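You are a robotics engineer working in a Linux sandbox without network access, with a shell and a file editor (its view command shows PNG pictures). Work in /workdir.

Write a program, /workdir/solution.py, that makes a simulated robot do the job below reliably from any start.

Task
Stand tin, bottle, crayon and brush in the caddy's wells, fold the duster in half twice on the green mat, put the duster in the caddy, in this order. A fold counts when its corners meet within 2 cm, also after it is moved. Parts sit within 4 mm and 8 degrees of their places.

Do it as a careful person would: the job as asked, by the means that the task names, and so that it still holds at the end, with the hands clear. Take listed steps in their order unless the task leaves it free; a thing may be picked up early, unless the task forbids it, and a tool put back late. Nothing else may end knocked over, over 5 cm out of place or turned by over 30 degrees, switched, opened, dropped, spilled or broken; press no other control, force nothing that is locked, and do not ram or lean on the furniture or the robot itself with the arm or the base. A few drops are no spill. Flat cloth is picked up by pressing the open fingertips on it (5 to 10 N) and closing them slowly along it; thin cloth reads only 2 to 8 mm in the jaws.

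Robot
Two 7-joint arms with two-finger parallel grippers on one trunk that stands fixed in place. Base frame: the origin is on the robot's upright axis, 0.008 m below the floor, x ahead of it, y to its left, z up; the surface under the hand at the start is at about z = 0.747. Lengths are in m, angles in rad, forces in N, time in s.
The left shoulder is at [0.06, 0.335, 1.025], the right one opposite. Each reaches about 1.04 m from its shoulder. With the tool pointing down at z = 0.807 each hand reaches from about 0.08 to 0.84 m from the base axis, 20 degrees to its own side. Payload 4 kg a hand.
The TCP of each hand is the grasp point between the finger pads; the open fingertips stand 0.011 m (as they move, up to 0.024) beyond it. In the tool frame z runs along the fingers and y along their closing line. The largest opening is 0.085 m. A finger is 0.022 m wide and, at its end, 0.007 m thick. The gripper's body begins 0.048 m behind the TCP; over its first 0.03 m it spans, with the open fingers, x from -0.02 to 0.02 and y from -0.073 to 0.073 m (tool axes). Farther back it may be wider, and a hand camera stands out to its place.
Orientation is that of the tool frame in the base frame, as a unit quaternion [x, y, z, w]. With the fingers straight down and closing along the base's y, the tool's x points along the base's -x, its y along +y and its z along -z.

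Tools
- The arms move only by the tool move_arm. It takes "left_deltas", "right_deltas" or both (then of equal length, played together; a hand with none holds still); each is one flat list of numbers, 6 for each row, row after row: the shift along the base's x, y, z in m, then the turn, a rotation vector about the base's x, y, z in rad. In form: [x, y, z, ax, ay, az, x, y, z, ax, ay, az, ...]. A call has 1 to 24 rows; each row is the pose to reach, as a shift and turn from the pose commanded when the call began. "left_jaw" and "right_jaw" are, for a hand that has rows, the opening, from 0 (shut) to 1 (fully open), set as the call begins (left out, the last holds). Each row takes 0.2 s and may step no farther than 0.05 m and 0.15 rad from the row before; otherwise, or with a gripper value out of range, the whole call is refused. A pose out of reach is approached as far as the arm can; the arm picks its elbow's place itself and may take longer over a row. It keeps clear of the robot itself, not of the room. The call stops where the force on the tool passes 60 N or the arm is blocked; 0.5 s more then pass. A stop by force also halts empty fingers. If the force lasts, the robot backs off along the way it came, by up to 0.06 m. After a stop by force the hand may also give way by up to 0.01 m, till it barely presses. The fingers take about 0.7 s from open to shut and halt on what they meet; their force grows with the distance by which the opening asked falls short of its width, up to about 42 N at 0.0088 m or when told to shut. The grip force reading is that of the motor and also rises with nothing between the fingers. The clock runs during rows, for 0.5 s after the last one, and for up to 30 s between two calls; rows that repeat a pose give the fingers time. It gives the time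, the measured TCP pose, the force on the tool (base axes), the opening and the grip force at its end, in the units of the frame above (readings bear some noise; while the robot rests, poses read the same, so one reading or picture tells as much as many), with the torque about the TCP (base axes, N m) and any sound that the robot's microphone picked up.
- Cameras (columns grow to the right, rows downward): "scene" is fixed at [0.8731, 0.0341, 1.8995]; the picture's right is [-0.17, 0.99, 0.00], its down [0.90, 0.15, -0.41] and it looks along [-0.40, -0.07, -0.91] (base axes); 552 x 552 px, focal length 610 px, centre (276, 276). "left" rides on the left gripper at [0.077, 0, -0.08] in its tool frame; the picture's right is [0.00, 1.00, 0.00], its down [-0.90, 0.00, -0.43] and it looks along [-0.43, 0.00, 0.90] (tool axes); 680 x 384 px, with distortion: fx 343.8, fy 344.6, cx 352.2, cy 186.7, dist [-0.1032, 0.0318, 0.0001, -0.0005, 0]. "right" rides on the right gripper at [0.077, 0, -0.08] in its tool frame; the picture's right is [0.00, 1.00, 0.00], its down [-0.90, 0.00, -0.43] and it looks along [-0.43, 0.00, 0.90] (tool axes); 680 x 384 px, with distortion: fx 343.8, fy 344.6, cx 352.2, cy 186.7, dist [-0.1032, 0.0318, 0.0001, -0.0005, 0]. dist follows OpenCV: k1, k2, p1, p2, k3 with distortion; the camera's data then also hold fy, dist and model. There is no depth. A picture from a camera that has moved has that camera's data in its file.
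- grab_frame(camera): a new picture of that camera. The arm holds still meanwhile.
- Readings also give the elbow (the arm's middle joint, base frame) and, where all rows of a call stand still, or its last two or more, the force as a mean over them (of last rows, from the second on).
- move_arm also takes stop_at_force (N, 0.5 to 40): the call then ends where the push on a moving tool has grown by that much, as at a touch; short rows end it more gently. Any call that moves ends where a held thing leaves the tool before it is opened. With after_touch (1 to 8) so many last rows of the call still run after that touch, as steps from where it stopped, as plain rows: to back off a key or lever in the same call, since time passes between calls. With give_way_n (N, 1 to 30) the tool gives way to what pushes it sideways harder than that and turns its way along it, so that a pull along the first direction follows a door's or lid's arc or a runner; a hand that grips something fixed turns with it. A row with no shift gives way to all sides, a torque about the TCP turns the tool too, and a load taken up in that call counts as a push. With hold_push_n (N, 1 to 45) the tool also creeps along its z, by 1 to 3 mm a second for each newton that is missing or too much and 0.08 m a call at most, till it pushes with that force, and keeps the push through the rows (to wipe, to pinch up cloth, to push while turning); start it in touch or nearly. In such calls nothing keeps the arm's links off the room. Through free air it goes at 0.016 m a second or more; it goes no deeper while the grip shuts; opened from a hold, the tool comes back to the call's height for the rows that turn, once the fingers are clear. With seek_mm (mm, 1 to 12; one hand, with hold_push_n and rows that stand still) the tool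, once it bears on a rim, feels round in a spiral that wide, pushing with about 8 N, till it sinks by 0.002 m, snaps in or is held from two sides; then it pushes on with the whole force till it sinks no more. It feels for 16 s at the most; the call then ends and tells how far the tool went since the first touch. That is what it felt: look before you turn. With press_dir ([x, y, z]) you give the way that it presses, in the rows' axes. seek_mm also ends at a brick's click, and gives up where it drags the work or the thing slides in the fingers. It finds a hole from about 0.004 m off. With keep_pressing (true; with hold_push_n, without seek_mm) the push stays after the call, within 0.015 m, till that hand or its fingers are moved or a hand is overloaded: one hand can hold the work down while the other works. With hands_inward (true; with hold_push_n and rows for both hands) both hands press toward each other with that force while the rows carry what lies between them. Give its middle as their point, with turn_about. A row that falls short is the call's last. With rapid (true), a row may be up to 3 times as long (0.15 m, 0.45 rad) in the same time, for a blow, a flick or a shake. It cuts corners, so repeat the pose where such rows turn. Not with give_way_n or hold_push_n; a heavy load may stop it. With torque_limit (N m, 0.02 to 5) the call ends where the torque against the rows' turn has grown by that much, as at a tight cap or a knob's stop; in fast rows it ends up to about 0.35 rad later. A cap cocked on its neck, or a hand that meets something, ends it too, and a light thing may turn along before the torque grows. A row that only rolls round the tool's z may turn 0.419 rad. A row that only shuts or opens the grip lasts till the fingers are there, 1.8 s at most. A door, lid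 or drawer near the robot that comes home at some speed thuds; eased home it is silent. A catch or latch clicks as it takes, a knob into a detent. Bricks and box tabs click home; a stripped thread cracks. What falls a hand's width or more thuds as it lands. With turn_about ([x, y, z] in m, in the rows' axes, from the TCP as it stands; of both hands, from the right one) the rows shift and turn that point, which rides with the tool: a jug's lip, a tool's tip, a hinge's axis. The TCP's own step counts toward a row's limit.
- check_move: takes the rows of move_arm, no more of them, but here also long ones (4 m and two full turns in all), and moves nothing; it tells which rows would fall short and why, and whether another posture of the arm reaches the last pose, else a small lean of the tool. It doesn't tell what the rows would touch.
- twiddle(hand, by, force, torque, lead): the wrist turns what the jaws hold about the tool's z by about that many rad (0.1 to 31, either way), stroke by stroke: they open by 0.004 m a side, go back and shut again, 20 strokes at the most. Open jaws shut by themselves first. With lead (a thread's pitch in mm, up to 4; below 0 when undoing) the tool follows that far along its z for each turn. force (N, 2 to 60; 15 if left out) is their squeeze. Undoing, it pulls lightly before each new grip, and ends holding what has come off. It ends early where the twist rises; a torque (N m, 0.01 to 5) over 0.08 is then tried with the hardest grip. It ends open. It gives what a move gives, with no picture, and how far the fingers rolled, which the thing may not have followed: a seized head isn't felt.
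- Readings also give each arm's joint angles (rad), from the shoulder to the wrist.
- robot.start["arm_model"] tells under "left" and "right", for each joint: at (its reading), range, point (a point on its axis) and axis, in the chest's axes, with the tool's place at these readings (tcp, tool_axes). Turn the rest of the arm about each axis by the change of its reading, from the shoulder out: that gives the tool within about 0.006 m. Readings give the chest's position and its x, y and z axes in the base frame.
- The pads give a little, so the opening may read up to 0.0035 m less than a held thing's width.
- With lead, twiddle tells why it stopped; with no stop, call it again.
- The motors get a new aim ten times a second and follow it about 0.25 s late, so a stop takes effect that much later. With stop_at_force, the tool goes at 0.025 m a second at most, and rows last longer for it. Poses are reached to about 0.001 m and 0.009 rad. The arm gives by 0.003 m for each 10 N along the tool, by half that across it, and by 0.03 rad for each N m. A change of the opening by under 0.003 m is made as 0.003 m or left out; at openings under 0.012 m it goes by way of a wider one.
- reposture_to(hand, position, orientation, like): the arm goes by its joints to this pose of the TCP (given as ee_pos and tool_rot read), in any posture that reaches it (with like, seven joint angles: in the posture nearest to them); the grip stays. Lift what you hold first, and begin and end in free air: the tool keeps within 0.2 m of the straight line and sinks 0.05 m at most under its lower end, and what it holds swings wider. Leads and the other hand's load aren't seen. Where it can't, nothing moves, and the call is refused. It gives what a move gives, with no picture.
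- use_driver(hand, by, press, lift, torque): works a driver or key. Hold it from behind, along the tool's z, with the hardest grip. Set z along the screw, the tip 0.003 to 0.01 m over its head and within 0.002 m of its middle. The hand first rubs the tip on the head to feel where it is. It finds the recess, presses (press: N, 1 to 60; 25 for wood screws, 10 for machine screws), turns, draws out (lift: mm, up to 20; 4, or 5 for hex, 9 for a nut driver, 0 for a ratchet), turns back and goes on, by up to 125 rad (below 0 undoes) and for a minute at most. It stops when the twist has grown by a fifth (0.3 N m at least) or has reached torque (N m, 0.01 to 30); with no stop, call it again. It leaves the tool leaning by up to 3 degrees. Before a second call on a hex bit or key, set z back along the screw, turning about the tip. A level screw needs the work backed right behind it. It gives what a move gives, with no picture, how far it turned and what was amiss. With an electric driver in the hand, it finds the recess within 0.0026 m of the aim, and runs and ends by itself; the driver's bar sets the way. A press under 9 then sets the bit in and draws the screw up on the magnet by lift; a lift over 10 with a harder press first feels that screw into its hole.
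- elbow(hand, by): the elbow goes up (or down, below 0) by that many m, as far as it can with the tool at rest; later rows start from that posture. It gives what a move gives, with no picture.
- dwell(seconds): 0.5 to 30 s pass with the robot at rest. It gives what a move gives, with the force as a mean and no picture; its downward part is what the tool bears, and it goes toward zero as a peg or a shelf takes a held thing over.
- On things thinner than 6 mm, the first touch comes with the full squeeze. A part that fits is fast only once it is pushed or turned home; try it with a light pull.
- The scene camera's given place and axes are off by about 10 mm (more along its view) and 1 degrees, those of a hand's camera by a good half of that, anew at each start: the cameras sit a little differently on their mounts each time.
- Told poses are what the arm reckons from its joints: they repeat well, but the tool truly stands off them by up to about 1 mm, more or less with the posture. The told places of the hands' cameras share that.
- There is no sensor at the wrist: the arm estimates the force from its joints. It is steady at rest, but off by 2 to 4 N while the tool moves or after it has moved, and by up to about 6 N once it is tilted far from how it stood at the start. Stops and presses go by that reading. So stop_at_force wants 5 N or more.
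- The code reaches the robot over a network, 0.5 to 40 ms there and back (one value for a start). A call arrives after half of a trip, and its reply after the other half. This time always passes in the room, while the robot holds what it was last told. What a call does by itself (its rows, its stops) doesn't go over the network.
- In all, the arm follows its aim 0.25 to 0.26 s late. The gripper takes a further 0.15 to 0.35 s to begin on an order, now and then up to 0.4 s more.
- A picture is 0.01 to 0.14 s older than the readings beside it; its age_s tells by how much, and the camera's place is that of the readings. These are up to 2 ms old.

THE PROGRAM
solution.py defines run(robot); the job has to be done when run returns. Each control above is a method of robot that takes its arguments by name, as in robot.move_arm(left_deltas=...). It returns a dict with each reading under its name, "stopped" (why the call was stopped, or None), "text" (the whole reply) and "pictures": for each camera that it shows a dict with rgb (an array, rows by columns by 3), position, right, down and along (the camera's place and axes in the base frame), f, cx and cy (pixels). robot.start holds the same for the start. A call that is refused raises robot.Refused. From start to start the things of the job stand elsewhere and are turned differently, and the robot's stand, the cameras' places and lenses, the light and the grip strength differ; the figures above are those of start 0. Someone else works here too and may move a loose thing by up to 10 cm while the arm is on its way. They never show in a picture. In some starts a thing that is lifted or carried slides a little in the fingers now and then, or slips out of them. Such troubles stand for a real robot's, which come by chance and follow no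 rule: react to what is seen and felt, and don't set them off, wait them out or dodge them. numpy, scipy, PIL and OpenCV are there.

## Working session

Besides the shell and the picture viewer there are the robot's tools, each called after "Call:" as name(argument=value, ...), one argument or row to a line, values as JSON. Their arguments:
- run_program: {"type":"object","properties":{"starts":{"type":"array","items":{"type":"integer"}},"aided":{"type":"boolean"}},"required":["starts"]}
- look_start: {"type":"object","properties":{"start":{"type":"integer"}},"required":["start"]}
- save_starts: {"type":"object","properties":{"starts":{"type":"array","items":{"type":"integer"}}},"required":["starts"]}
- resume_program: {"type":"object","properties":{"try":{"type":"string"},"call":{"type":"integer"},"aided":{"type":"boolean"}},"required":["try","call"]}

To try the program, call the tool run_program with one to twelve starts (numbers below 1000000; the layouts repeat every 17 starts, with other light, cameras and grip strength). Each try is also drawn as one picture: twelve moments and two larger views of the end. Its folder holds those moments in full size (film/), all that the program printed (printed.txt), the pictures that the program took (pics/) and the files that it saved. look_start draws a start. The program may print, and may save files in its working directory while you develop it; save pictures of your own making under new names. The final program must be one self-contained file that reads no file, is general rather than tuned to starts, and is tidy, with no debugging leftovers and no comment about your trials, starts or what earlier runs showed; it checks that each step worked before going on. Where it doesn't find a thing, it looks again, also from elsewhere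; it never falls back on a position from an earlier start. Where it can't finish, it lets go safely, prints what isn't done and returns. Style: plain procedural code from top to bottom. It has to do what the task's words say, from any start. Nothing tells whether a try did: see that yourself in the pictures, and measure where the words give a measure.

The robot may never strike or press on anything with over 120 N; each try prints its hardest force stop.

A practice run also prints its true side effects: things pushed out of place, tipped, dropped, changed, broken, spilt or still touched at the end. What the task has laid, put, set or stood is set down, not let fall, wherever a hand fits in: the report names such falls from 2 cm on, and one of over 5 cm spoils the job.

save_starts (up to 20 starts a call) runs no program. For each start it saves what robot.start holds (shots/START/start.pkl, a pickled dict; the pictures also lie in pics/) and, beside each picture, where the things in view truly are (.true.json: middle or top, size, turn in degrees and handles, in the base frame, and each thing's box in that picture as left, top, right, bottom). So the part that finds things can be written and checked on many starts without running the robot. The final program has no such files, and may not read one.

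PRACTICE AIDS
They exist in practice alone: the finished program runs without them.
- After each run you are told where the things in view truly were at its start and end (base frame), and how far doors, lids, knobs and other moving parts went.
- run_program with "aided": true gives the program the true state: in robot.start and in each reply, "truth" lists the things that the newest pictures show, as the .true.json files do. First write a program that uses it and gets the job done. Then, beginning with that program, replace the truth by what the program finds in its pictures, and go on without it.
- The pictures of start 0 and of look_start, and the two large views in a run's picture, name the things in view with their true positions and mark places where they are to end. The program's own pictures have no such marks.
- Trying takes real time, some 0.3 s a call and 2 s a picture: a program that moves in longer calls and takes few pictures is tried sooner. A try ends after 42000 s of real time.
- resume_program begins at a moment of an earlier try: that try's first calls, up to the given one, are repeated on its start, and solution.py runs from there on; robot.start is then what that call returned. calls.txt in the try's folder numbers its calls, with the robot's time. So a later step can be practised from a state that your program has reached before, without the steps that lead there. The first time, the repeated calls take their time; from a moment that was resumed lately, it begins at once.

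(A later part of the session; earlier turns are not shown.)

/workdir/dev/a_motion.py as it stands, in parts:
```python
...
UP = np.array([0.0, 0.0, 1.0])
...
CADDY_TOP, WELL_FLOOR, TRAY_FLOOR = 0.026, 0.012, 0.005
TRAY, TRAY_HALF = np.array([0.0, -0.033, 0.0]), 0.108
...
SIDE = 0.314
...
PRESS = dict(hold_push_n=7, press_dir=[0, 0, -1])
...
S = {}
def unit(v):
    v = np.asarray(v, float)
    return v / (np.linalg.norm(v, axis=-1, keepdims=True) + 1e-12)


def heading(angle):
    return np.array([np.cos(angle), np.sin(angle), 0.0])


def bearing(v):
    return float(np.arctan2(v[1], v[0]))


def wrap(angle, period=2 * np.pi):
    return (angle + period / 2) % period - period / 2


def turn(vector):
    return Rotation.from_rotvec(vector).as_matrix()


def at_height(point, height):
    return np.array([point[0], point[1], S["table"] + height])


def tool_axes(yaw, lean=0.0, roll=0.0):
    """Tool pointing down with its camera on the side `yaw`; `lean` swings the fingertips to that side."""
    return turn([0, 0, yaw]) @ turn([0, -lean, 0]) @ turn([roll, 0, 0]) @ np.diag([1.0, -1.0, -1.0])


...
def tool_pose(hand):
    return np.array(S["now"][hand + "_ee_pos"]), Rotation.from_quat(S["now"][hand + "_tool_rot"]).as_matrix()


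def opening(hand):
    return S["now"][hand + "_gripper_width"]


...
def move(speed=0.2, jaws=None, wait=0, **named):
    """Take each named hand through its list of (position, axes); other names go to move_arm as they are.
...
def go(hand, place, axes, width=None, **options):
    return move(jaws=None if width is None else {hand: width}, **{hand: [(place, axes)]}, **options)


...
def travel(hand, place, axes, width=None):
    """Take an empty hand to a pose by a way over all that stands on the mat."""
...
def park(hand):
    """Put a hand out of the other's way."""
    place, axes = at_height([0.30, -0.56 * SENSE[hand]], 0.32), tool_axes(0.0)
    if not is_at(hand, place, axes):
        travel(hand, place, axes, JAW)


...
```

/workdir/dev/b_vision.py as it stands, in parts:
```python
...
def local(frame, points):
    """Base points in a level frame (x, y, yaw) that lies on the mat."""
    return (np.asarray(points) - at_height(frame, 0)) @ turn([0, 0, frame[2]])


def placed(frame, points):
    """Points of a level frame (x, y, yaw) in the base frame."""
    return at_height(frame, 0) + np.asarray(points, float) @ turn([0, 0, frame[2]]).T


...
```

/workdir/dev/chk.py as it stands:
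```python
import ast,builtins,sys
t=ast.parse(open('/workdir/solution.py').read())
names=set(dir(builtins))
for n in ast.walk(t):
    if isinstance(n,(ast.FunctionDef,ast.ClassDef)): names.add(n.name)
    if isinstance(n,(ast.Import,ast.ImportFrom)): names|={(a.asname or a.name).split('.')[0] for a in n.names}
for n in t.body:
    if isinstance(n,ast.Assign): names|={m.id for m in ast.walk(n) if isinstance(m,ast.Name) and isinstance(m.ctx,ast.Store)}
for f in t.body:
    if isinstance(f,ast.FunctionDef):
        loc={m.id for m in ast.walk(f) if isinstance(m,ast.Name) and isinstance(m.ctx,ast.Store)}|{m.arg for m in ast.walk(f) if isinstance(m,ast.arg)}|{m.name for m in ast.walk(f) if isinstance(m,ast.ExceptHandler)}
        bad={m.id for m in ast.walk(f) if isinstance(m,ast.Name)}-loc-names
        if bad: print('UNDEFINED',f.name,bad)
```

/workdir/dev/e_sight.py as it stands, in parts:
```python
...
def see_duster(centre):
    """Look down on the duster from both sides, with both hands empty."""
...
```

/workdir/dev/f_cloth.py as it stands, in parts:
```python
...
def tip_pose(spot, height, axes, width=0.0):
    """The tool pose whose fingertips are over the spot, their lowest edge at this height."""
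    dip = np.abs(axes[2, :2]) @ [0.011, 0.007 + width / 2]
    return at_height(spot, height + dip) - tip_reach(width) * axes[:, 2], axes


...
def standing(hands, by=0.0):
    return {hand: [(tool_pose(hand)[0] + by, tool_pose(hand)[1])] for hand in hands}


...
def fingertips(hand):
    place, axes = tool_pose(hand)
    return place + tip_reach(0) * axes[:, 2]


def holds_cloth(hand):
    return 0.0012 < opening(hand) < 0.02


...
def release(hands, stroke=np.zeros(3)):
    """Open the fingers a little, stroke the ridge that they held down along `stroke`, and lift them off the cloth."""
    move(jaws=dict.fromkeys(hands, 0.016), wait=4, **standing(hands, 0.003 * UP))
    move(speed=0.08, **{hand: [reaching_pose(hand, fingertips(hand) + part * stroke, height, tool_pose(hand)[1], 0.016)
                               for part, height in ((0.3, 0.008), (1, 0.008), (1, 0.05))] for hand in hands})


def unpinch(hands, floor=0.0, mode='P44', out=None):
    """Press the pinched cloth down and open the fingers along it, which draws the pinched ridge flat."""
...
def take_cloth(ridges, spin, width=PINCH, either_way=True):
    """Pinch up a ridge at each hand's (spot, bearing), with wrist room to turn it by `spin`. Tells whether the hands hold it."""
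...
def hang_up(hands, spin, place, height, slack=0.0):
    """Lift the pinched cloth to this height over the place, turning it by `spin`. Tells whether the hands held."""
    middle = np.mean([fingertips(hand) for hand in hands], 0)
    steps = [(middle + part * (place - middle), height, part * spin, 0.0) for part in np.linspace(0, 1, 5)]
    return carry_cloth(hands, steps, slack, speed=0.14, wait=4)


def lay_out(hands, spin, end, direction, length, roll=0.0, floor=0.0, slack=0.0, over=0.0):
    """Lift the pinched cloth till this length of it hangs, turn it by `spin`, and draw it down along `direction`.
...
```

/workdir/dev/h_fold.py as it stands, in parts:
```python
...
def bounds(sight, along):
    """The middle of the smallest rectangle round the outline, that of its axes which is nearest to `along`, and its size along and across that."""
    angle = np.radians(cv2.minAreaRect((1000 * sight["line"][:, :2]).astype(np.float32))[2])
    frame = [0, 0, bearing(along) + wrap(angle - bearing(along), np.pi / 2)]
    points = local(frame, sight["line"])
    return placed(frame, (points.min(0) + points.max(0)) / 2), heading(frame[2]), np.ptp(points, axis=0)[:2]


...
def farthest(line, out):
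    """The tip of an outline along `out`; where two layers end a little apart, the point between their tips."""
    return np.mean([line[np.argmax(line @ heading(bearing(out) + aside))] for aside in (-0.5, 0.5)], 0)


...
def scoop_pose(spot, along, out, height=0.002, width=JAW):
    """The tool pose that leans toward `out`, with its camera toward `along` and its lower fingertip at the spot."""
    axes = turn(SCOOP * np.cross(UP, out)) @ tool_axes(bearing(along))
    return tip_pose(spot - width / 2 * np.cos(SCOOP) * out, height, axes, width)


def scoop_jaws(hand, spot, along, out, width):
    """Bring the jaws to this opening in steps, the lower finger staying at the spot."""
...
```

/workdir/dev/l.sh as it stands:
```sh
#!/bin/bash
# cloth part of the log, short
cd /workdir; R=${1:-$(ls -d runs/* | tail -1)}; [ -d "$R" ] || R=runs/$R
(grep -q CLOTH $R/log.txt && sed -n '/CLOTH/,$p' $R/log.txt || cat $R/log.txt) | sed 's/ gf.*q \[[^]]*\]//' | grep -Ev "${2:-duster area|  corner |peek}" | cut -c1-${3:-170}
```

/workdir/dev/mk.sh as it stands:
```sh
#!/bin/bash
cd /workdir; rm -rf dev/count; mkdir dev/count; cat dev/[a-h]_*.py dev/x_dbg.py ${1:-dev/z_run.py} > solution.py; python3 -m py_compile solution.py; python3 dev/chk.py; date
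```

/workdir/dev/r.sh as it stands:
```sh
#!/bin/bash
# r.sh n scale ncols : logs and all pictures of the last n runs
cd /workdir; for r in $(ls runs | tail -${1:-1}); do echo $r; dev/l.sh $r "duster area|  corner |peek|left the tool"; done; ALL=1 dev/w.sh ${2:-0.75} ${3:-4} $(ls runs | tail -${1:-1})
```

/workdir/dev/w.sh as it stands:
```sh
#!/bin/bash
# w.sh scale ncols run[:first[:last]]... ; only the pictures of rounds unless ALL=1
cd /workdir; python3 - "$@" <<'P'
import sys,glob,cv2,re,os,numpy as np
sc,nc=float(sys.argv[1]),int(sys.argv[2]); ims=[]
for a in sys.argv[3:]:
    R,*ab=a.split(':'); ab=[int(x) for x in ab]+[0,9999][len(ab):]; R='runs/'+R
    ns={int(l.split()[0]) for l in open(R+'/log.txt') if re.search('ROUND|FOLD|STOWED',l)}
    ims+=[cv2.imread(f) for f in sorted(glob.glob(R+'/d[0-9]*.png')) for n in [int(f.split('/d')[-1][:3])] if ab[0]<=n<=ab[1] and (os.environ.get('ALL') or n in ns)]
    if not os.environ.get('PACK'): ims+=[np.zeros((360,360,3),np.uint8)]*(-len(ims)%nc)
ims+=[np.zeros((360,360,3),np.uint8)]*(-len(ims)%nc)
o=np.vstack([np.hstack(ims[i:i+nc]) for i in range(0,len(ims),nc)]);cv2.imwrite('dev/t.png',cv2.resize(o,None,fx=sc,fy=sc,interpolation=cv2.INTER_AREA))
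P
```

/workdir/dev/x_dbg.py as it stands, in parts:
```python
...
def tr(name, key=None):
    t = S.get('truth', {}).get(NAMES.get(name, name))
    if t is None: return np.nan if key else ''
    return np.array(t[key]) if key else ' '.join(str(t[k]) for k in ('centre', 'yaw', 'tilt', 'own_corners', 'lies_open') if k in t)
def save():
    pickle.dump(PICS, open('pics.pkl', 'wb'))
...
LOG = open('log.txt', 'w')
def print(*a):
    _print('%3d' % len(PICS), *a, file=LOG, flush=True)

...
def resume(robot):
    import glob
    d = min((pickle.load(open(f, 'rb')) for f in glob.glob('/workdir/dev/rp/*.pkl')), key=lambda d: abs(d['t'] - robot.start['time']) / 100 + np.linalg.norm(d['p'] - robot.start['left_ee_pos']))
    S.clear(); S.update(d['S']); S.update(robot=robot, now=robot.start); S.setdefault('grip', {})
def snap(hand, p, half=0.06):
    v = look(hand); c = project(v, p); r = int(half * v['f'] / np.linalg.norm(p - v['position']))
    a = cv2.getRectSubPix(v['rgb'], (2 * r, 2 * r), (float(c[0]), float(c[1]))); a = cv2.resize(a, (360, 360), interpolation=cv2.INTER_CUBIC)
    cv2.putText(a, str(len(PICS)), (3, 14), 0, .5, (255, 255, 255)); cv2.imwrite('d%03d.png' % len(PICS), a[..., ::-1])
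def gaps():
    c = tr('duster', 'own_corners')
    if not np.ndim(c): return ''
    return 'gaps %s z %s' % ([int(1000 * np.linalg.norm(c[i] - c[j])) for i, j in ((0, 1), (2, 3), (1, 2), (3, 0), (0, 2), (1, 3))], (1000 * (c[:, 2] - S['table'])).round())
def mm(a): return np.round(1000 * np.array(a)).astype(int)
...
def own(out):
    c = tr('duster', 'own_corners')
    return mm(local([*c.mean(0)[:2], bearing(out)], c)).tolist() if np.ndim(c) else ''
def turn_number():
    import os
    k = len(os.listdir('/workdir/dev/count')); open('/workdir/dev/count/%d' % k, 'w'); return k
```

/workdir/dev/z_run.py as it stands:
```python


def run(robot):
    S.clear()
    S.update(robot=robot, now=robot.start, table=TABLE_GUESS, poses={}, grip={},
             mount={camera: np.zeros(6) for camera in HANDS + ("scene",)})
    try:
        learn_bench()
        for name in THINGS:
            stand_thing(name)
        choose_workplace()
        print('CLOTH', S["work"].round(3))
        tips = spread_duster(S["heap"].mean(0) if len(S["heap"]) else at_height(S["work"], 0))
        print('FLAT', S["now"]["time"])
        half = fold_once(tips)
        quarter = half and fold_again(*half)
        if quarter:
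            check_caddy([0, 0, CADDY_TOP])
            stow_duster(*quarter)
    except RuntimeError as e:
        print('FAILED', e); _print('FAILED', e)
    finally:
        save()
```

View /workdir/dev/t.png

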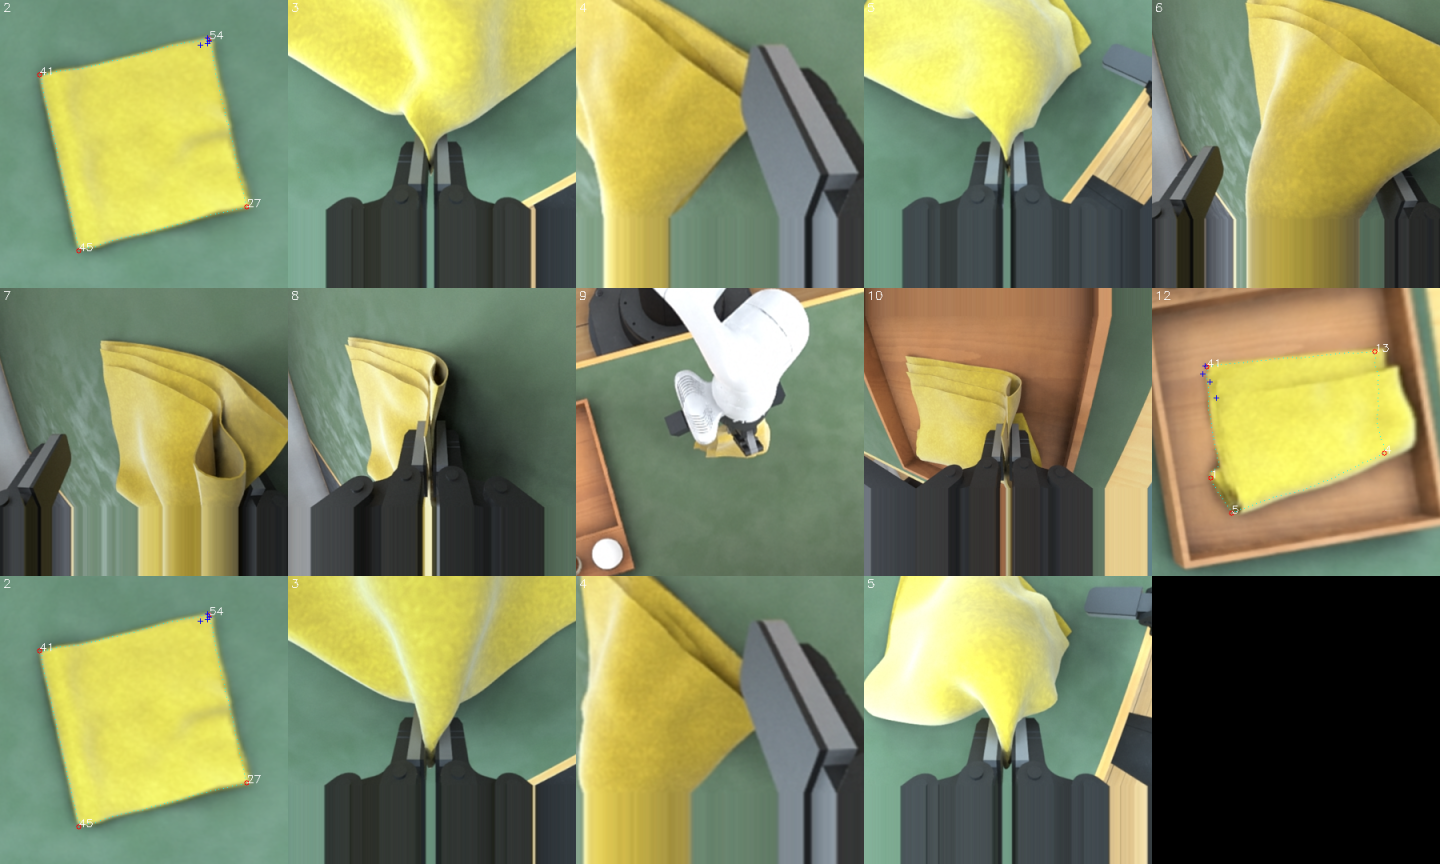

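```bash
cd /workdir && sed -n '/^def gather_corner/,$p' dev/old_h_fold2.txt | awk '/^def /{p=($2 ~ /gather_corner|stow/)} p'
```

```text
def gather_corner(hand, tip, out, deepest, axes):
    """Take all layers of the corner that points along `out`, with the fingers starting on the bare mat beside it.

    Gives how far behind the tip they hold it, or None."""
    yaw = split_turn(axes)[0]
    if not travel(hand, *reaching_pose(hand, tip - deepest * out - 0.015 * heading(yaw), 0.11, tool_axes(yaw)), JAW):
        return None
    line = read_duster([look(hand)], tip, 0.09)["line"]
    depths, across = (line @ out).max(initial=-1) - line @ out, line @ np.cross(UP, out)
    for inset in np.arange(deepest, 0.008, -0.001) if len(line) else []:
        swept = across[depths < inset + 0.012]
        if np.ptp(swept) < JAW - 0.005:
            spot = ((line @ out).max() - inset) * out + (swept.max() + swept.min()) / 2 * np.cross(UP, out)
            print('   gather', round(inset, 3), round(np.ptp(swept), 3))  # DBG
            return inset if pinch({hand: (spot, axes)}, np.clip(np.ptp(swept) + 0.01, 0.062, JAW)) else None
    return None


def stow_duster(tip, out):
    """Take the folded duster by its four loose corners, and lay it across the caddy's tray. Tells whether it lies there as it was folded."""
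    check_caddy([0, 0, CADDY_TOP])
    direction = max((heading(S["caddy"][2] + np.pi / 2 + side * np.pi / 4) for side in (-1, 1)), key=lambda each: -each[1] - 0.3 * each[0])
    spin, length = wrap(bearing(direction) - bearing(out)), SIDE / np.sqrt(2) - 0.035
    axes = pinch_axes("right", tip - 0.028 * out, bearing(out), spin, JAW)
    if not (axes is not None and gather_corner("right", tip, out, 0.03, axes)
            and lay_out(["right"], spin, placed(S["caddy"], TRAY) + 0.07 * direction, direction, length, floor=TRAY_FLOOR + 0.004,
                        over=0.09 * (np.cos(S["caddy"][2] - S["work"][2]) > 0.4))):
        return False
    look('right'); print('HELD', opening('right'), own(direction))  # DBG
    unpinch(["right"], TRAY_FLOOR + 0.004, S['v']['stow'], direction)
    sight = see_duster(placed(S["caddy"], TRAY))
    size, reach = bounds(sight, direction)[2], np.abs(local(S["caddy"], sight["line"]) - TRAY)[:, :2].max()
    print('STOWED', size.round(3), 'area %.3f' % (sight["area"] / SIDE ** 2), gaps(), round(reach, 3))  # DBG
    print('   own', own(direction))  # DBG
    return np.abs(size - SIDE / 2).max() < 0.025 and reach < TRAY_HALF + 0.008
```

```bash
cd /workdir && cat > dev/y10.py <<'E'


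def run(robot):
    resume(robot)
    try:
        centre = at_height(S["work"], 0)
        sight = see_duster(centre)
        middle, crease, size = bounds(sight, -heading(bearing(centre + [0.2, 0, 0])))
        way = np.cross(UP, crease)
        kind, inset, width = [('G', 0.022, 0.072), ('E', 0.012, 0.04), ('P', 0.008, 0.034)][turn_number()]
        closed, far = farthest(sight["line"], unit(crease - way)), farthest(sight["line"], unit(-crease - way))
        tray = placed(S["caddy"], TRAY)
        park("left")
        if kind == 'G':
            out = unit(crease - way); spot = closed - inset * out; ridge = bearing(out); length = SIDE / 2 ** .5 - inset - 0.005; ahead = 0.085
            direction = heading(S["caddy"][2] + np.pi * 1.25)
            direction = min((heading(S["caddy"][2] - np.pi / 2 + side * np.pi / 4 + k) for side in (-1, 1) for k in (np.pi,)), key=lambda e: -e @ out)
        else:
            out = -way; spot = (closed + far) / 2 - inset * out; ridge = bearing(out) + np.pi / 2 * (kind == 'E'); length = SIDE / 2 - 0.02; ahead = 0.06
            direction = max((heading(S["caddy"][2] + k) for k in (0, np.pi)), key=lambda e: e @ out)
        spin = wrap(bearing(direction) - bearing(out))
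        ok = take_cloth({"right": (spot, ridge)}, spin, width)
        snap('right', fingertips('right'), 0.09); print('TOOK', kind, ok, opening('right'), gaps())
        if ok:
            hang_up(["right"], 0.0, fingertips('right') - 0.5 * length * out, length + 0.04)
            travel('left', at_height(fingertips('right'), 0.2) + [0, 0.3, 0], tool_axes(-np.pi / 2, 1.1)); snap('left', fingertips('right') - 0.08 * UP, 0.12); park('left')
            lay_out(["right"], spin, tray + ahead * direction, direction, length, floor=TRAY_FLOOR + 0.002, over=0.02)
            snap('right', fingertips('right'), 0.12); print('LAID', opening('right'), gaps())
            if kind == 'E':
                release(["right"], 0.025 * direction)
            else:
                unpinch(["right"], TRAY_FLOOR + 0.003)
            sight = see_duster(tray)
            print('STOWED', gaps(), own(direction))
    except Exception as e:
        import traceback; traceback.print_exc(file=LOG)
    finally:
        save()
E
dev/mk.sh dev/y10.py
```

```text
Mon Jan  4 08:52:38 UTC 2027
```

Call:
resume_program(
  try="070_start2",
  call=271,
  aided=true,
)

```text
start 2: the program ran to its end; ended at 542 s after 35 calls; force stops 0; side effects: none; picture: runs/075_start2/film.png
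truly, at the start (base frame, m): caddy middle [0.625, -0.274, 0.75], turned -80.0 degrees; wax tin middle [0.49, -0.112, 0.752], turned 163.0 degrees; oil bottle middle [0.617, -0.022, 0.777], turned 168.0 degrees; filler crayon middle [0.589, -0.128, 0.77], turned 173.0 degrees; buffing brush middle [0.561, 0.058, 0.754], turned 101.0 degrees; duster middle [0.52, 0.252, 0.756], its own corners [[0.632, 0.278, 0.738], [0.528, 0.262, 0.738], [0.391, 0.161, 0.738], [0.537, 0.309, 0.74]], 26% lying open; green mat top [0.706, 0.01, 0.737], turned 99.0 degrees; caddy top [0.592, -0.279, 0.742], turned 100.0 degrees; drawer pull middle [0.526, -0.569, 0.758], turned -81.0 degrees; short divider middle [0.719, -0.509, 0.753], turned -81.0 degrees
truly, at the end (base frame, m): caddy middle [0.625, -0.274, 0.75], turned -80.0 degrees; wax tin middle [0.725, -0.176, 0.764], turned 146.0 degrees; oil bottle middle [0.735, -0.236, 0.789], turned -166.0 degrees; filler crayon middle [0.744, -0.289, 0.782], turned 51.0 degrees; buffing brush middle [0.753, -0.344, 0.766], turned 10.0 degrees; duster middle [0.608, -0.282, 0.756], its own corners [[0.581, -0.373, 0.744], [0.577, -0.366, 0.747], [0.595, -0.388, 0.748], [0.597, -0.382, 0.747]], 18% lying open; green mat top [0.706, 0.01, 0.737], turned 99.0 degrees; caddy top [0.593, -0.28, 0.742], turned 100.0 degrees; short divider middle [0.719, -0.509, 0.753], turned -81.0 degrees; drawer pull middle [0.526, -0.569, 0.758], turned -81.0 degrees; long divider middle [0.604, -0.583, 0.753], turned -81.0 degrees; short divider middle [0.726, -0.551, 0.753], turned -81.0 degrees; drawer side middle [0.732, -0.593, 0.765], turned -81.0 degrees; drawer pull middle [0.535, -0.628, 0.758], turned -81.0 degrees; drawer side middle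 [0.739, -0.638, 0.765], turned -81.0 degrees
```

Call:
resume_program(
  try="070_start2",
  call=271,
  aided=true,
)

```text
start 2: the program ran to its end; ended at 531 s after 28 calls; force stops 0; side effects: none; picture: runs/076_start2/film.png
truly, at the start (base frame, m): caddy middle [0.625, -0.274, 0.75], turned -80.0 degrees; wax tin middle [0.49, -0.112, 0.752], turned 163.0 degrees; oil bottle middle [0.617, -0.022, 0.777], turned 168.0 degrees; filler crayon middle [0.589, -0.128, 0.77], turned 173.0 degrees; buffing brush middle [0.561, 0.058, 0.754], turned 101.0 degrees; duster middle [0.52, 0.252, 0.756], its own corners [[0.632, 0.278, 0.738], [0.528, 0.262, 0.738], [0.391, 0.161, 0.738], [0.537, 0.309, 0.74]], 26% lying open; green mat top [0.706, 0.01, 0.737], turned 99.0 degrees; caddy top [0.592, -0.279, 0.742], turned 100.0 degrees; drawer pull middle [0.526, -0.569, 0.758], turned -81.0 degrees; short divider middle [0.719, -0.509, 0.753], turned -81.0 degrees
truly, at the end (base frame, m): caddy middle [0.625, -0.274, 0.75], turned -80.0 degrees; wax tin middle [0.725, -0.176, 0.764], turned 146.0 degrees; oil bottle middle [0.735, -0.236, 0.789], turned -166.0 degrees; filler crayon middle [0.744, -0.289, 0.782], turned 51.0 degrees; buffing brush middle [0.753, -0.344, 0.766], turned 10.0 degrees; duster middle [0.592, -0.268, 0.746], its own corners [[0.665, -0.329, 0.749], [0.649, -0.318, 0.748], [0.685, -0.341, 0.743], [0.682, -0.347, 0.743]], 27% lying open; green mat top [0.706, 0.01, 0.737], turned 99.0 degrees; caddy top [0.593, -0.28, 0.742], turned 100.0 degrees; short divider middle [0.719, -0.509, 0.753], turned -81.0 degrees; drawer pull middle [0.526, -0.569, 0.758], turned -81.0 degrees; long divider middle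 [0.604, -0.583, 0.753], turned -81.0 degrees; short divider middle [0.726, -0.551, 0.753], turned -81.0 degrees; drawer side middle [0.732, -0.593, 0.765], turned -81.0 degrees; drawer pull middle [0.535, -0.628, 0.758], turned -81.0 degrees; drawer side middle [0.739, -0.638, 0.765], turned -81.0 degrees
```

Call:
resume_program(
  try="070_start2",
  call=271,
  aided=true,
)

```text
start 2: the program ran to its end; ended at 531 s after 29 calls; force stops 0; side effects: none; picture: runs/077_start2/film.png
truly, at the start (base frame, m): caddy middle [0.625, -0.274, 0.75], turned -80.0 degrees; wax tin middle [0.49, -0.112, 0.752], turned 163.0 degrees; oil bottle middle [0.617, -0.022, 0.777], turned 168.0 degrees; filler crayon middle [0.589, -0.128, 0.77], turned 173.0 degrees; buffing brush middle [0.561, 0.058, 0.754], turned 101.0 degrees; duster middle [0.52, 0.252, 0.756], its own corners [[0.632, 0.278, 0.738], [0.528, 0.262, 0.738], [0.391, 0.161, 0.738], [0.537, 0.309, 0.74]], 26% lying open; green mat top [0.706, 0.01, 0.737], turned 99.0 degrees; caddy top [0.592, -0.279, 0.742], turned 100.0 degrees; drawer pull middle [0.526, -0.569, 0.758], turned -81.0 degrees; short divider middle [0.719, -0.509, 0.753], turned -81.0 degrees
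truly, at the end (base frame, m): caddy middle [0.625, -0.274, 0.75], turned -80.0 degrees; wax tin middle [0.725, -0.176, 0.764], turned 146.0 degrees; oil bottle middle [0.735, -0.236, 0.789], turned -166.0 degrees; filler crayon middle [0.744, -0.289, 0.782], turned 51.0 degrees; buffing brush middle [0.753, -0.344, 0.766], turned 10.0 degrees; duster middle [0.593, -0.307, 0.758], its own corners [[0.579, -0.339, 0.743], [0.661, -0.311, 0.757], [0.66, -0.334, 0.743], [0.552, -0.289, 0.743]], 21% lying open; green mat top [0.706, 0.01, 0.737], turned 99.0 degrees; caddy top [0.593, -0.28, 0.742], turned 100.0 degrees; short divider middle [0.719, -0.509, 0.753], turned -81.0 degrees; drawer pull middle [0.526, -0.569, 0.758], turned -81.0 degrees; long divider middle [0.604, -0.583, 0.753], turned -81.0 degrees; short divider middle [0.726, -0.551, 0.753], turned -81.0 degrees; drawer side middle [0.732, -0.593, 0.765], turned -81.0 degrees; drawer pull middle [0.535, -0.628, 0.758], turned -81.0 degrees; drawer side middle [0.739, -0.638, 0.765], turned -81.0 degrees
```

```bash
cd /workdir && dev/r.sh 3 0.8 5
```

```text
075_start2
  2    pinched {'right': ([0.466, 0.082], 0.0051)}
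  3 TOOK G True 0.0051 gaps [10, 2, 15, 7, 7, 14] z [7. 8. 1. 2.]
  5 LAID 0.0033 gaps [8, 7, 28, 17, 20, 25] z [ 9. 10. 11. 10.]
  7 STOWED gaps [8, 6, 28, 18, 20, 25] z [ 7. 10. 11. 10.] [[0, 8, 7], [3, 15, 10], [-4, -12, 11], [2, -10, 10]]
076_start2
  2    pinched {'right': ([0.526, 0.099], 0.0045)}
  3 TOOK E True 0.0045 gaps [17, 2, 28, 13, 13, 27] z [9. 8. 1. 1.]
  5 LAID 0.0045 gaps [20, 7, 42, 25, 22, 44] z [12. 11.  6.  6.]
  7 STOWED gaps [19, 6, 43, 25, 24, 44] z [12. 11.  6.  6.] [[6, 4, 12], [19, 18, 11], [-10, -13, 6], [-15, -9, 6]]
077_start2
  2    pinched {'right': ([0.525, 0.103], 0.0021)}
  3 TOOK P True 0.0021 gaps [10, 2, 13, 7, 6, 12] z [7. 9. 1. 1.]
  5 LAID 0.0021 gaps [85, 116, 25, 55, 81, 110] z [ 6. 21.  6.  6.]
  7 STOWED gaps [87, 117, 26, 56, 81, 112] z [ 6. 20.  6.  6.] [[-15, 37, 6], [-1, -49, 20], [-23, -44, 6], [39, 55, 6]]
```

View /workdir/dev/t.png

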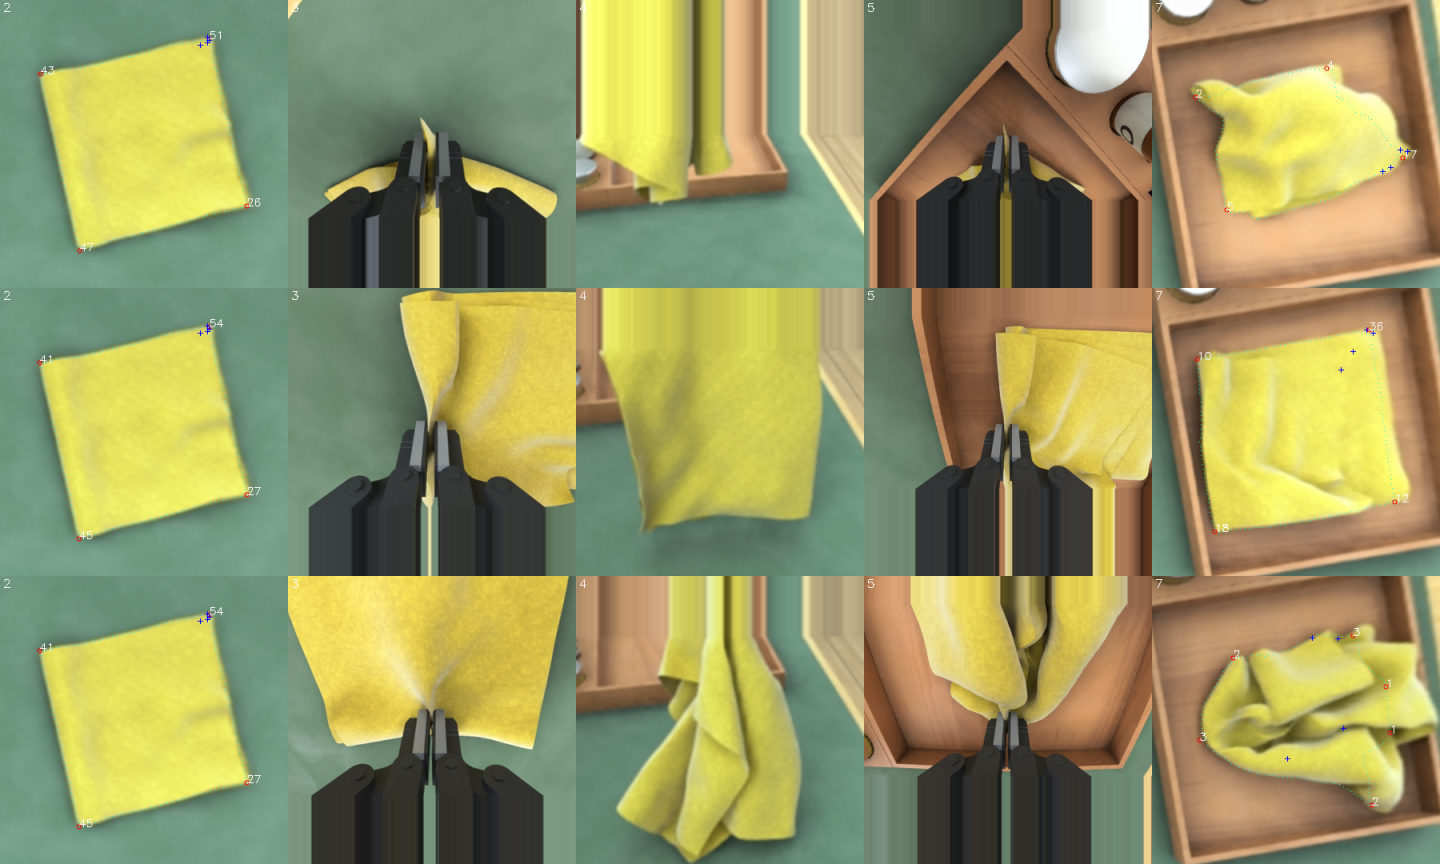

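```bash
cd /workdir && cat > dev/y10.py <<'E'


def edge_pinch(hand, edge, out, depth, lean, yaw, force=7):
    axes, width = turn(lean * np.cross(UP, out)) @ tool_axes(yaw), depth + 0.012
    def pose(step, height):
        return tip_pose(edge + (step / 2 - depth) * out, height, axes, step)
    travel(hand, *pose(width, 0.1), width)
    go(hand, *pose(width, 0.025)); go(hand, *pose(width, 0.004), speed=0.05)
    press = dict(PRESS, hold_push_n=force)
    move(wait=5, **press, **standing([hand]))
    snap(hand, fingertips(hand), 0.05); print('pressed', mm(tool_pose(hand)[0] - pose(width, 0.0)[0]), gaps())
    for step in list(np.arange(width - 0.006, 0.008, -0.006)) + [0.0]:
        go(hand, np.r_[pose(max(step, 0.004), 0)[0][:2], tool_pose(hand)[0][2]], axes, step, wait=1 if step else 4, **press)
    print('closed', mm(tool_pose(hand)[0] - pose(0.004, 0.0)[0]), opening(hand))
    move(speed=0.05, wait=1, **standing([hand], 0.018 * UP))
    return holds_cloth(hand)


def run(robot):
    resume(robot)
    try:
        centre = at_height(S["work"], 0)
        sight = see_duster(centre)
        print('START', gaps())
        middle, crease, size = bounds(sight, -heading(bearing(centre + [0.2, 0, 0])))
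        way = np.cross(UP, crease)
        kind, depth, lean = [('E', 0.016, 0.12), ('E', 0.022, 0.2), ('C', 0.028, 0.12)][turn_number()]
        closed, far = farthest(sight["line"], unit(crease - way)), farthest(sight["line"], unit(-crease - way))
        tray = placed(S["caddy"], TRAY)
        park("left")
        if kind == 'C':
            out = unit(way - crease); edge = farthest(sight["line"], out); length = SIDE / 2 ** .5 - 0.02; ahead = 0.085
            direction = max((heading(S["caddy"][2] + np.pi / 4 + k * np.pi / 2) for k in range(4)), key=lambda e: e @ out)
        else:
            out = -way; edge = (closed + far) / 2; length = SIDE / 2 - 0.015; ahead = 0.06
            direction = max((heading(S["caddy"][2] + k) for k in (0, np.pi)), key=lambda e: e @ out)
        spin = wrap(bearing(direction) - bearing(out))
        ok = edge_pinch("right", edge, out, depth, lean, wrap(bearing(out) + np.pi / 2, np.pi))
        snap('right', fingertips('right'), 0.09); print('TOOK', kind, ok, opening('right'), gaps())
        if ok:
            hang_up(["right"], 0.0, fingertips('right') - 0.5 * length * out, length + 0.04)
            lay_out(["right"], spin, tray + ahead * direction, direction, length, roll=0.3, floor=TRAY_FLOOR + 0.002, over=0.02)
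            snap('right', fingertips('right'), 0.12); print('LAID', opening('right'), gaps())
            release(["right"], 0.02 * direction)
            sight = see_duster(tray)
            print('STOWED', gaps(), own(direction))
    except Exception as e:
        import traceback; traceback.print_exc(file=LOG)
    finally:
        save()
E
dev/mk.sh dev/y10.py
```

```text
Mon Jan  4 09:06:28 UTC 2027
```

Call:
resume_program(
  try="070_start2",
  call=271,
  aided=true,
)

```text
start 2: the program ran to its end; ended at 522 s after 27 calls; force stops 0; side effects: none; picture: runs/078_start2/film.png
truly, at the start (base frame, m): caddy middle [0.625, -0.274, 0.75], turned -80.0 degrees; wax tin middle [0.49, -0.112, 0.752], turned 163.0 degrees; oil bottle middle [0.617, -0.022, 0.777], turned 168.0 degrees; filler crayon middle [0.589, -0.128, 0.77], turned 173.0 degrees; buffing brush middle [0.561, 0.058, 0.754], turned 101.0 degrees; duster middle [0.52, 0.252, 0.756], its own corners [[0.632, 0.278, 0.738], [0.528, 0.262, 0.738], [0.391, 0.161, 0.738], [0.537, 0.309, 0.74]], 26% lying open; green mat top [0.706, 0.01, 0.737], turned 99.0 degrees; caddy top [0.592, -0.279, 0.742], turned 100.0 degrees; drawer pull middle [0.526, -0.569, 0.758], turned -81.0 degrees; short divider middle [0.719, -0.509, 0.753], turned -81.0 degrees
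truly, at the end (base frame, m): caddy middle [0.625, -0.274, 0.75], turned -80.0 degrees; wax tin middle [0.725, -0.176, 0.764], turned 146.0 degrees; oil bottle middle [0.735, -0.236, 0.789], turned -166.0 degrees; filler crayon middle [0.744, -0.289, 0.782], turned 51.0 degrees; buffing brush middle [0.753, -0.344, 0.766], turned 10.0 degrees; duster middle [0.597, -0.285, 0.746], its own corners [[0.674, -0.361, 0.749], [0.675, -0.325, 0.749], [0.684, -0.354, 0.743], [0.684, -0.353, 0.744]], 27% lying open; green mat top [0.706, 0.01, 0.737], turned 99.0 degrees; caddy top [0.593, -0.28, 0.742], turned 100.0 degrees; short divider middle [0.719, -0.509, 0.753], turned -81.0 degrees; drawer pull middle [0.526, -0.569, 0.758], turned -81.0 degrees; long divider middle [0.604, -0.583, 0.753], turned -81.0 degrees; short divider middle [0.726, -0.551, 0.753], turned -81.0 degrees; drawer side middle [0.732, -0.593, 0.765], turned -81.0 degrees; drawer pull middle [0.535, -0.628, 0.758], turned -81.0 degrees; drawer side middle [0.739, -0.638, 0.765], turned -81.0 degrees
```

Call:
resume_program(
  try="070_start2",
  call=271,
  aided=true,
)

```text
start 2: the program ran to its end; ended at 522 s after 27 calls; force stops 0; side effects: none; picture: runs/079_start2/film.png
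truly, at the start (base frame, m): caddy middle [0.625, -0.274, 0.75], turned -80.0 degrees; wax tin middle [0.49, -0.112, 0.752], turned 163.0 degrees; oil bottle middle [0.617, -0.022, 0.777], turned 168.0 degrees; filler crayon middle [0.589, -0.128, 0.77], turned 173.0 degrees; buffing brush middle [0.561, 0.058, 0.754], turned 101.0 degrees; duster middle [0.52, 0.252, 0.756], its own corners [[0.632, 0.278, 0.738], [0.528, 0.262, 0.738], [0.391, 0.161, 0.738], [0.537, 0.309, 0.74]], 26% lying open; green mat top [0.706, 0.01, 0.737], turned 99.0 degrees; caddy top [0.592, -0.279, 0.742], turned 100.0 degrees; drawer pull middle [0.526, -0.569, 0.758], turned -81.0 degrees; short divider middle [0.719, -0.509, 0.753], turned -81.0 degrees
truly, at the end (base frame, m): caddy middle [0.625, -0.274, 0.75], turned -80.0 degrees; wax tin middle [0.725, -0.176, 0.764], turned 146.0 degrees; oil bottle middle [0.735, -0.236, 0.789], turned -166.0 degrees; filler crayon middle [0.744, -0.289, 0.782], turned 51.0 degrees; buffing brush middle [0.753, -0.344, 0.766], turned 10.0 degrees; duster middle [0.596, -0.285, 0.745], its own corners [[0.676, -0.337, 0.748], [0.676, -0.334, 0.75], [0.688, -0.355, 0.743], [0.685, -0.358, 0.743]], 28% lying open; green mat top [0.706, 0.01, 0.737], turned 99.0 degrees; caddy top [0.593, -0.28, 0.742], turned 100.0 degrees; short divider middle [0.719, -0.509, 0.753], turned -81.0 degrees; drawer pull middle [0.526, -0.569, 0.758], turned -81.0 degrees; long divider middle [0.604, -0.583, 0.753], turned -81.0 degrees; short divider middle [0.726, -0.551, 0.753], turned -81.0 degrees; drawer side middle [0.732, -0.593, 0.765], turned -81.0 degrees; drawer pull middle [0.535, -0.628, 0.758], turned -81.0 degrees; drawer side middle [0.739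, -0.638, 0.765], turned -81.0 degrees
```

Call:
resume_program(
  try="070_start2",
  call=271,
  aided=true,
)

```text
start 2: the program ran to its end; ended at 525 s after 28 calls; force stops 0; side effects: none; picture: runs/080_start2/film.png
truly, at the start (base frame, m): caddy middle [0.625, -0.274, 0.75], turned -80.0 degrees; wax tin middle [0.49, -0.112, 0.752], turned 163.0 degrees; oil bottle middle [0.617, -0.022, 0.777], turned 168.0 degrees; filler crayon middle [0.589, -0.128, 0.77], turned 173.0 degrees; buffing brush middle [0.561, 0.058, 0.754], turned 101.0 degrees; duster middle [0.52, 0.252, 0.756], its own corners [[0.632, 0.278, 0.738], [0.528, 0.262, 0.738], [0.391, 0.161, 0.738], [0.537, 0.309, 0.74]], 26% lying open; green mat top [0.706, 0.01, 0.737], turned 99.0 degrees; caddy top [0.592, -0.279, 0.742], turned 100.0 degrees; drawer pull middle [0.526, -0.569, 0.758], turned -81.0 degrees; short divider middle [0.719, -0.509, 0.753], turned -81.0 degrees
truly, at the end (base frame, m): caddy middle [0.625, -0.274, 0.75], turned -80.0 degrees; wax tin middle [0.725, -0.176, 0.764], turned 146.0 degrees; oil bottle middle [0.735, -0.236, 0.789], turned -166.0 degrees; filler crayon middle [0.744, -0.289, 0.782], turned 51.0 degrees; buffing brush middle [0.753, -0.344, 0.766], turned 10.0 degrees; duster middle [0.561, -0.214, 0.754], its own corners [[0.676, -0.333, 0.746], [0.677, -0.33, 0.749], [0.582, -0.075, 0.743], [0.571, -0.1, 0.738]], 38% lying open; green mat top [0.706, 0.01, 0.737], turned 99.0 degrees; caddy top [0.593, -0.28, 0.742], turned 100.0 degrees; short divider middle [0.719, -0.509, 0.753], turned -81.0 degrees; drawer pull middle [0.526, -0.569, 0.758], turned -81.0 degrees; long divider middle [0.604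, -0.583, 0.753], turned -81.0 degrees; short divider middle [0.726, -0.551, 0.753], turned -81.0 degrees; drawer side middle [0.732, -0.593, 0.765], turned -81.0 degrees; drawer pull middle [0.535, -0.628, 0.758], turned -81.0 degrees; drawer side middle [0.739, -0.638, 0.765], turned -81.0 degrees
```

```bash
cd /workdir && dev/r.sh 3 0.8 5
```

```text
078_start2
  2 START gaps [6, 3, 11, 7, 6, 11] z [7. 8. 1. 1.]
  3 pressed [-1  1 -1] gaps [6, 3, 11, 7, 6, 11] z [7. 8. 1. 1.]
  3 closed [1 0 0] 0.0087
  4 TOOK E True 0.0021 gaps [15, 2, 20, 7, 6, 19] z [ 7. 10.  1.  1.]
  5 LAID 0.0021 gaps [30, 1, 26, 13, 13, 24] z [12. 13.  6.  7.]
  7 STOWED gaps [36, 1, 30, 13, 13, 29] z [12. 12.  6.  7.] [[-12, 7, 12], [24, 0, 12], [-6, -4, 6], [-5, -4, 7]]
079_start2
  2 START gaps [6, 3, 11, 7, 6, 11] z [7. 8. 1. 1.]
  3 pressed [-1  0 -1] gaps [6, 3, 11, 7, 6, 11] z [7. 8. 1. 1.]
  3 closed [ 0  0 -1] 0.0039
  4 TOOK E True 0.0036 gaps [5, 2, 18, 12, 13, 17] z [ 8. 10.  1.  1.]
  5 LAID 0.0036 gaps [4, 4, 26, 23, 21, 27] z [11. 13.  6.  6.]
  7 STOWED gaps [3, 4, 25, 23, 22, 26] z [11. 13.  6.  6.] [[10, 4, 11], [13, 3, 13], [-10, -5, 6], [-12, -2, 6]]
080_start2
  2 START gaps [6, 3, 11, 7, 6, 11] z [7. 8. 1. 1.]
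  3 pressed [ 0 -1 -1] gaps [6, 3, 12, 8, 7, 12] z [8. 9. 1. 1.]
  3 closed [0 0 1] 0.0024
  4 TOOK C True 0.0021 gaps [14, 13, 36, 14, 26, 23] z [20. 32.  1. 11.]
  5 LAID 0.0021 gaps [14, 27, 267, 248, 267, 248] z [23. 35.  6.  1.]
  7 STOWED gaps [4, 27, 272, 255, 274, 253] z [ 9. 12.  6.  1.] [[112, -72, 9], [111, -69, 12], [-114, 84, 6], [-109, 57, 1]]
```

View /workdir/dev/t.png

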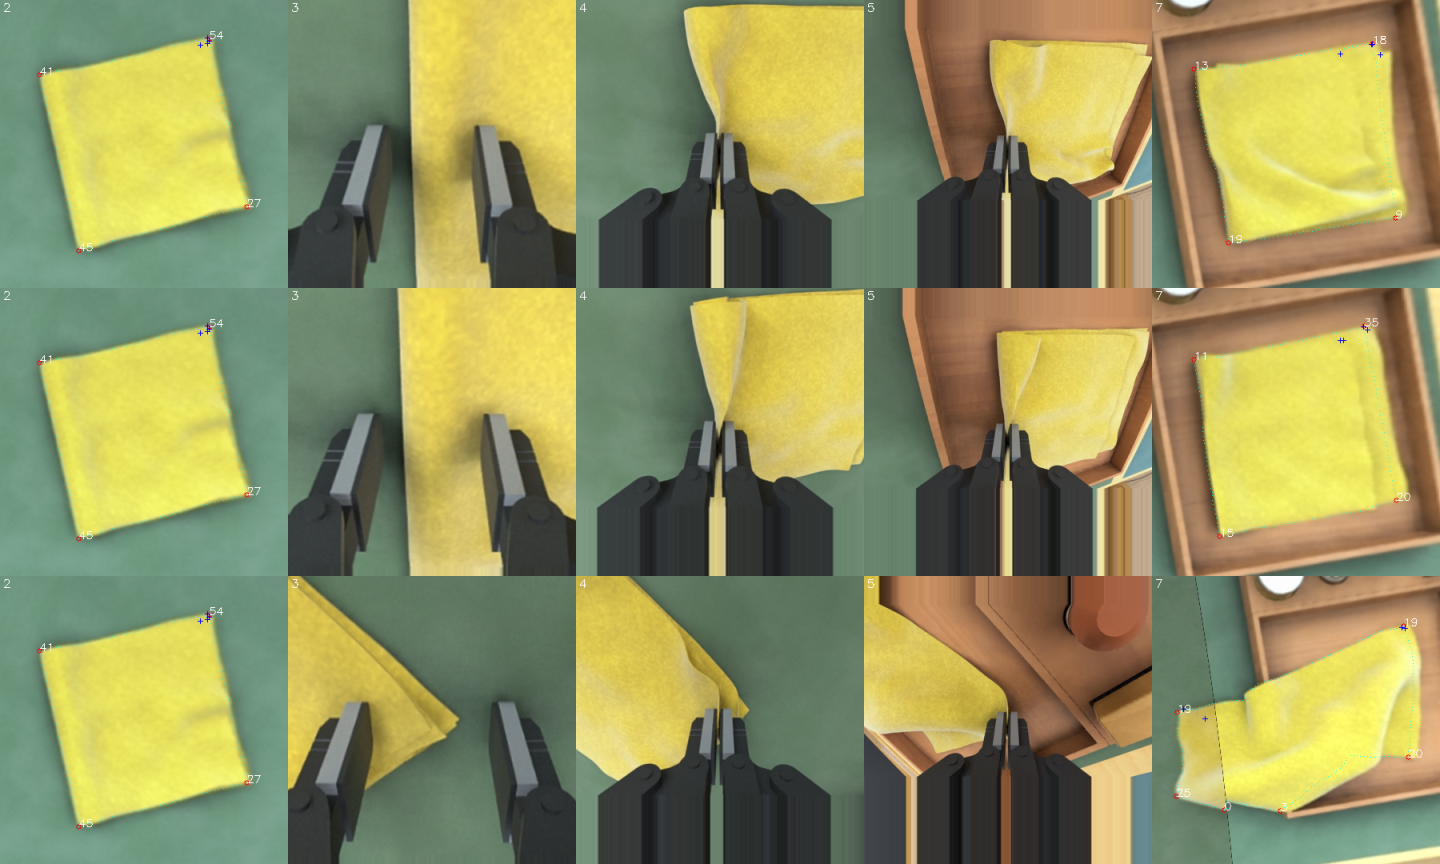

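```bash
cd /workdir && cat > dev/y10.py <<'E'


def edge_pinch(hand, edge, out, depth, lean, along, force=7):
    axes, width = turn(lean * np.cross(UP, out)) @ tool_axes(bearing(along)), depth + 0.012
    def pose(step, height):
        return tip_pose(edge + (step / 2 - depth) * out, height, axes, step)
    travel(hand, *pose(width, 0.1), width)
    go(hand, *pose(width, 0.025)); go(hand, *pose(width, 0.004), speed=0.05)
    press = dict(PRESS, hold_push_n=force)
    move(wait=5, **press, **standing([hand]))
    for step in list(np.arange(width - 0.006, 0.008, -0.006)) + [0.0]:
        go(hand, np.r_[pose(max(step, 0.004), 0)[0][:2], tool_pose(hand)[0][2]], axes, step, wait=1 if step else 5, **press)
    return holds_cloth(hand)


def run(robot):
    resume(robot)
    try:
        centre = at_height(S["work"], 0)
        sight = see_duster(centre)
        middle, crease, size = bounds(sight, -heading(bearing(centre + [0.2, 0, 0])))
        way = np.cross(UP, crease)
        frame = [*farthest(sight["line"], unit(way - crease))[:2], bearing(way)]
        def oc(tag, half=0.05):
            snap('right', fingertips('right'), half)
            print('  ', tag, mm(local(frame, tr('duster', 'own_corners'))).tolist(), opening('right'), gaps())
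        print('   start', mm(local(frame, tr('duster', 'own_corners'))).tolist())
        depth, lean, deeper = [(0.016, 0.12, 0.014), (0.022, 0.2, 0.01), (0.022, 0.35, 0.01)][turn_number()]
        closed, far = farthest(sight["line"], unit(crease - way)), farthest(sight["line"], unit(-crease - way))
        tray = placed(S["caddy"], TRAY)
        park("left")
        out = -way; edge = (closed + far) / 2; length = SIDE / 2 - 0.025; ahead = 0.055
        direction = max((heading(S["caddy"][2] + k) for k in (0, np.pi)), key=lambda e: e @ out)
        spin = wrap(bearing(direction) - bearing(out))
        ok = edge_pinch("right", edge, out, depth, lean, -crease)
        oc('pinched')
        spot = at_height(fingertips("right"), 0)
        go("right", *scoop_pose(spot, -crease, out, 0.006, 0.0), speed=0.05)
        scoop_jaws("right", spot, -crease, out, 0.028)
        oc('opened')
        spot -= deeper * out
        go("right", *scoop_pose(spot, -crease, out, 0.002, 0.028), speed=0.03, wait=1)
        oc('deeper')
        scoop_jaws("right", spot, -crease, out, 0.0)
        oc('closed')
        if holds_cloth("right"):
            hang_up(["right"], 0.0, fingertips('right') - 0.7 * length * out, length + 0.04)
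            lay_out(["right"], spin, tray + ahead * direction, direction, length, roll=0.4, floor=TRAY_FLOOR + 0.002, over=0.02)
            release(["right"], 0.02 * direction)
            sight = see_duster(tray)
            print('STOWED', gaps(), own(direction))
    except Exception as e:
        import traceback; traceback.print_exc(file=LOG)
    finally:
        save()
E
dev/mk.sh dev/y10.py
```

```text
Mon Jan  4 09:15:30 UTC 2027
```

Call:
resume_program(
  try="070_start2",
  call=271,
  aided=true,
)

```text
start 2: the program ran to its end; ended at 534 s after 38 calls; force stops 0; side effects: none; picture: runs/081_start2/film.png
truly, at the start (base frame, m): caddy middle [0.625, -0.274, 0.75], turned -80.0 degrees; wax tin middle [0.49, -0.112, 0.752], turned 163.0 degrees; oil bottle middle [0.617, -0.022, 0.777], turned 168.0 degrees; filler crayon middle [0.589, -0.128, 0.77], turned 173.0 degrees; buffing brush middle [0.561, 0.058, 0.754], turned 101.0 degrees; duster middle [0.52, 0.252, 0.756], its own corners [[0.632, 0.278, 0.738], [0.528, 0.262, 0.738], [0.391, 0.161, 0.738], [0.537, 0.309, 0.74]], 26% lying open; green mat top [0.706, 0.01, 0.737], turned 99.0 degrees; caddy top [0.592, -0.279, 0.742], turned 100.0 degrees; drawer pull middle [0.526, -0.569, 0.758], turned -81.0 degrees; short divider middle [0.719, -0.509, 0.753], turned -81.0 degrees
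truly, at the end (base frame, m): caddy middle [0.625, -0.274, 0.75], turned -80.0 degrees; wax tin middle [0.725, -0.176, 0.764], turned 146.0 degrees; oil bottle middle [0.735, -0.236, 0.789], turned -166.0 degrees; filler crayon middle [0.744, -0.289, 0.782], turned 51.0 degrees; buffing brush middle [0.753, -0.344, 0.766], turned 10.0 degrees; duster middle [0.591, -0.305, 0.757], its own corners [[0.505, -0.306, 0.749], [0.696, -0.319, 0.745], [0.685, -0.356, 0.743], [0.548, -0.269, 0.743]], 27% lying open; green mat top [0.706, 0.01, 0.737], turned 99.0 degrees; caddy top [0.593, -0.28, 0.742], turned 100.0 degrees; short divider middle [0.719, -0.509, 0.753], turned -81.0 degrees; drawer pull middle [0.526, -0.569, 0.758], turned -81.0 degrees; long divider middle [0.604, -0.583, 0.753], turned -81.0 degrees; short divider middle [0.726, -0.551, 0.753], turned -81.0 degrees; drawer side middle [0.732, -0.593, 0.765], turned -81.0 degrees; drawer pull middle [0.535, -0.628, 0.758], turned -81.0 degrees; drawer side middle [0.739, -0.638, 0.765], turned -81.0 degrees
```

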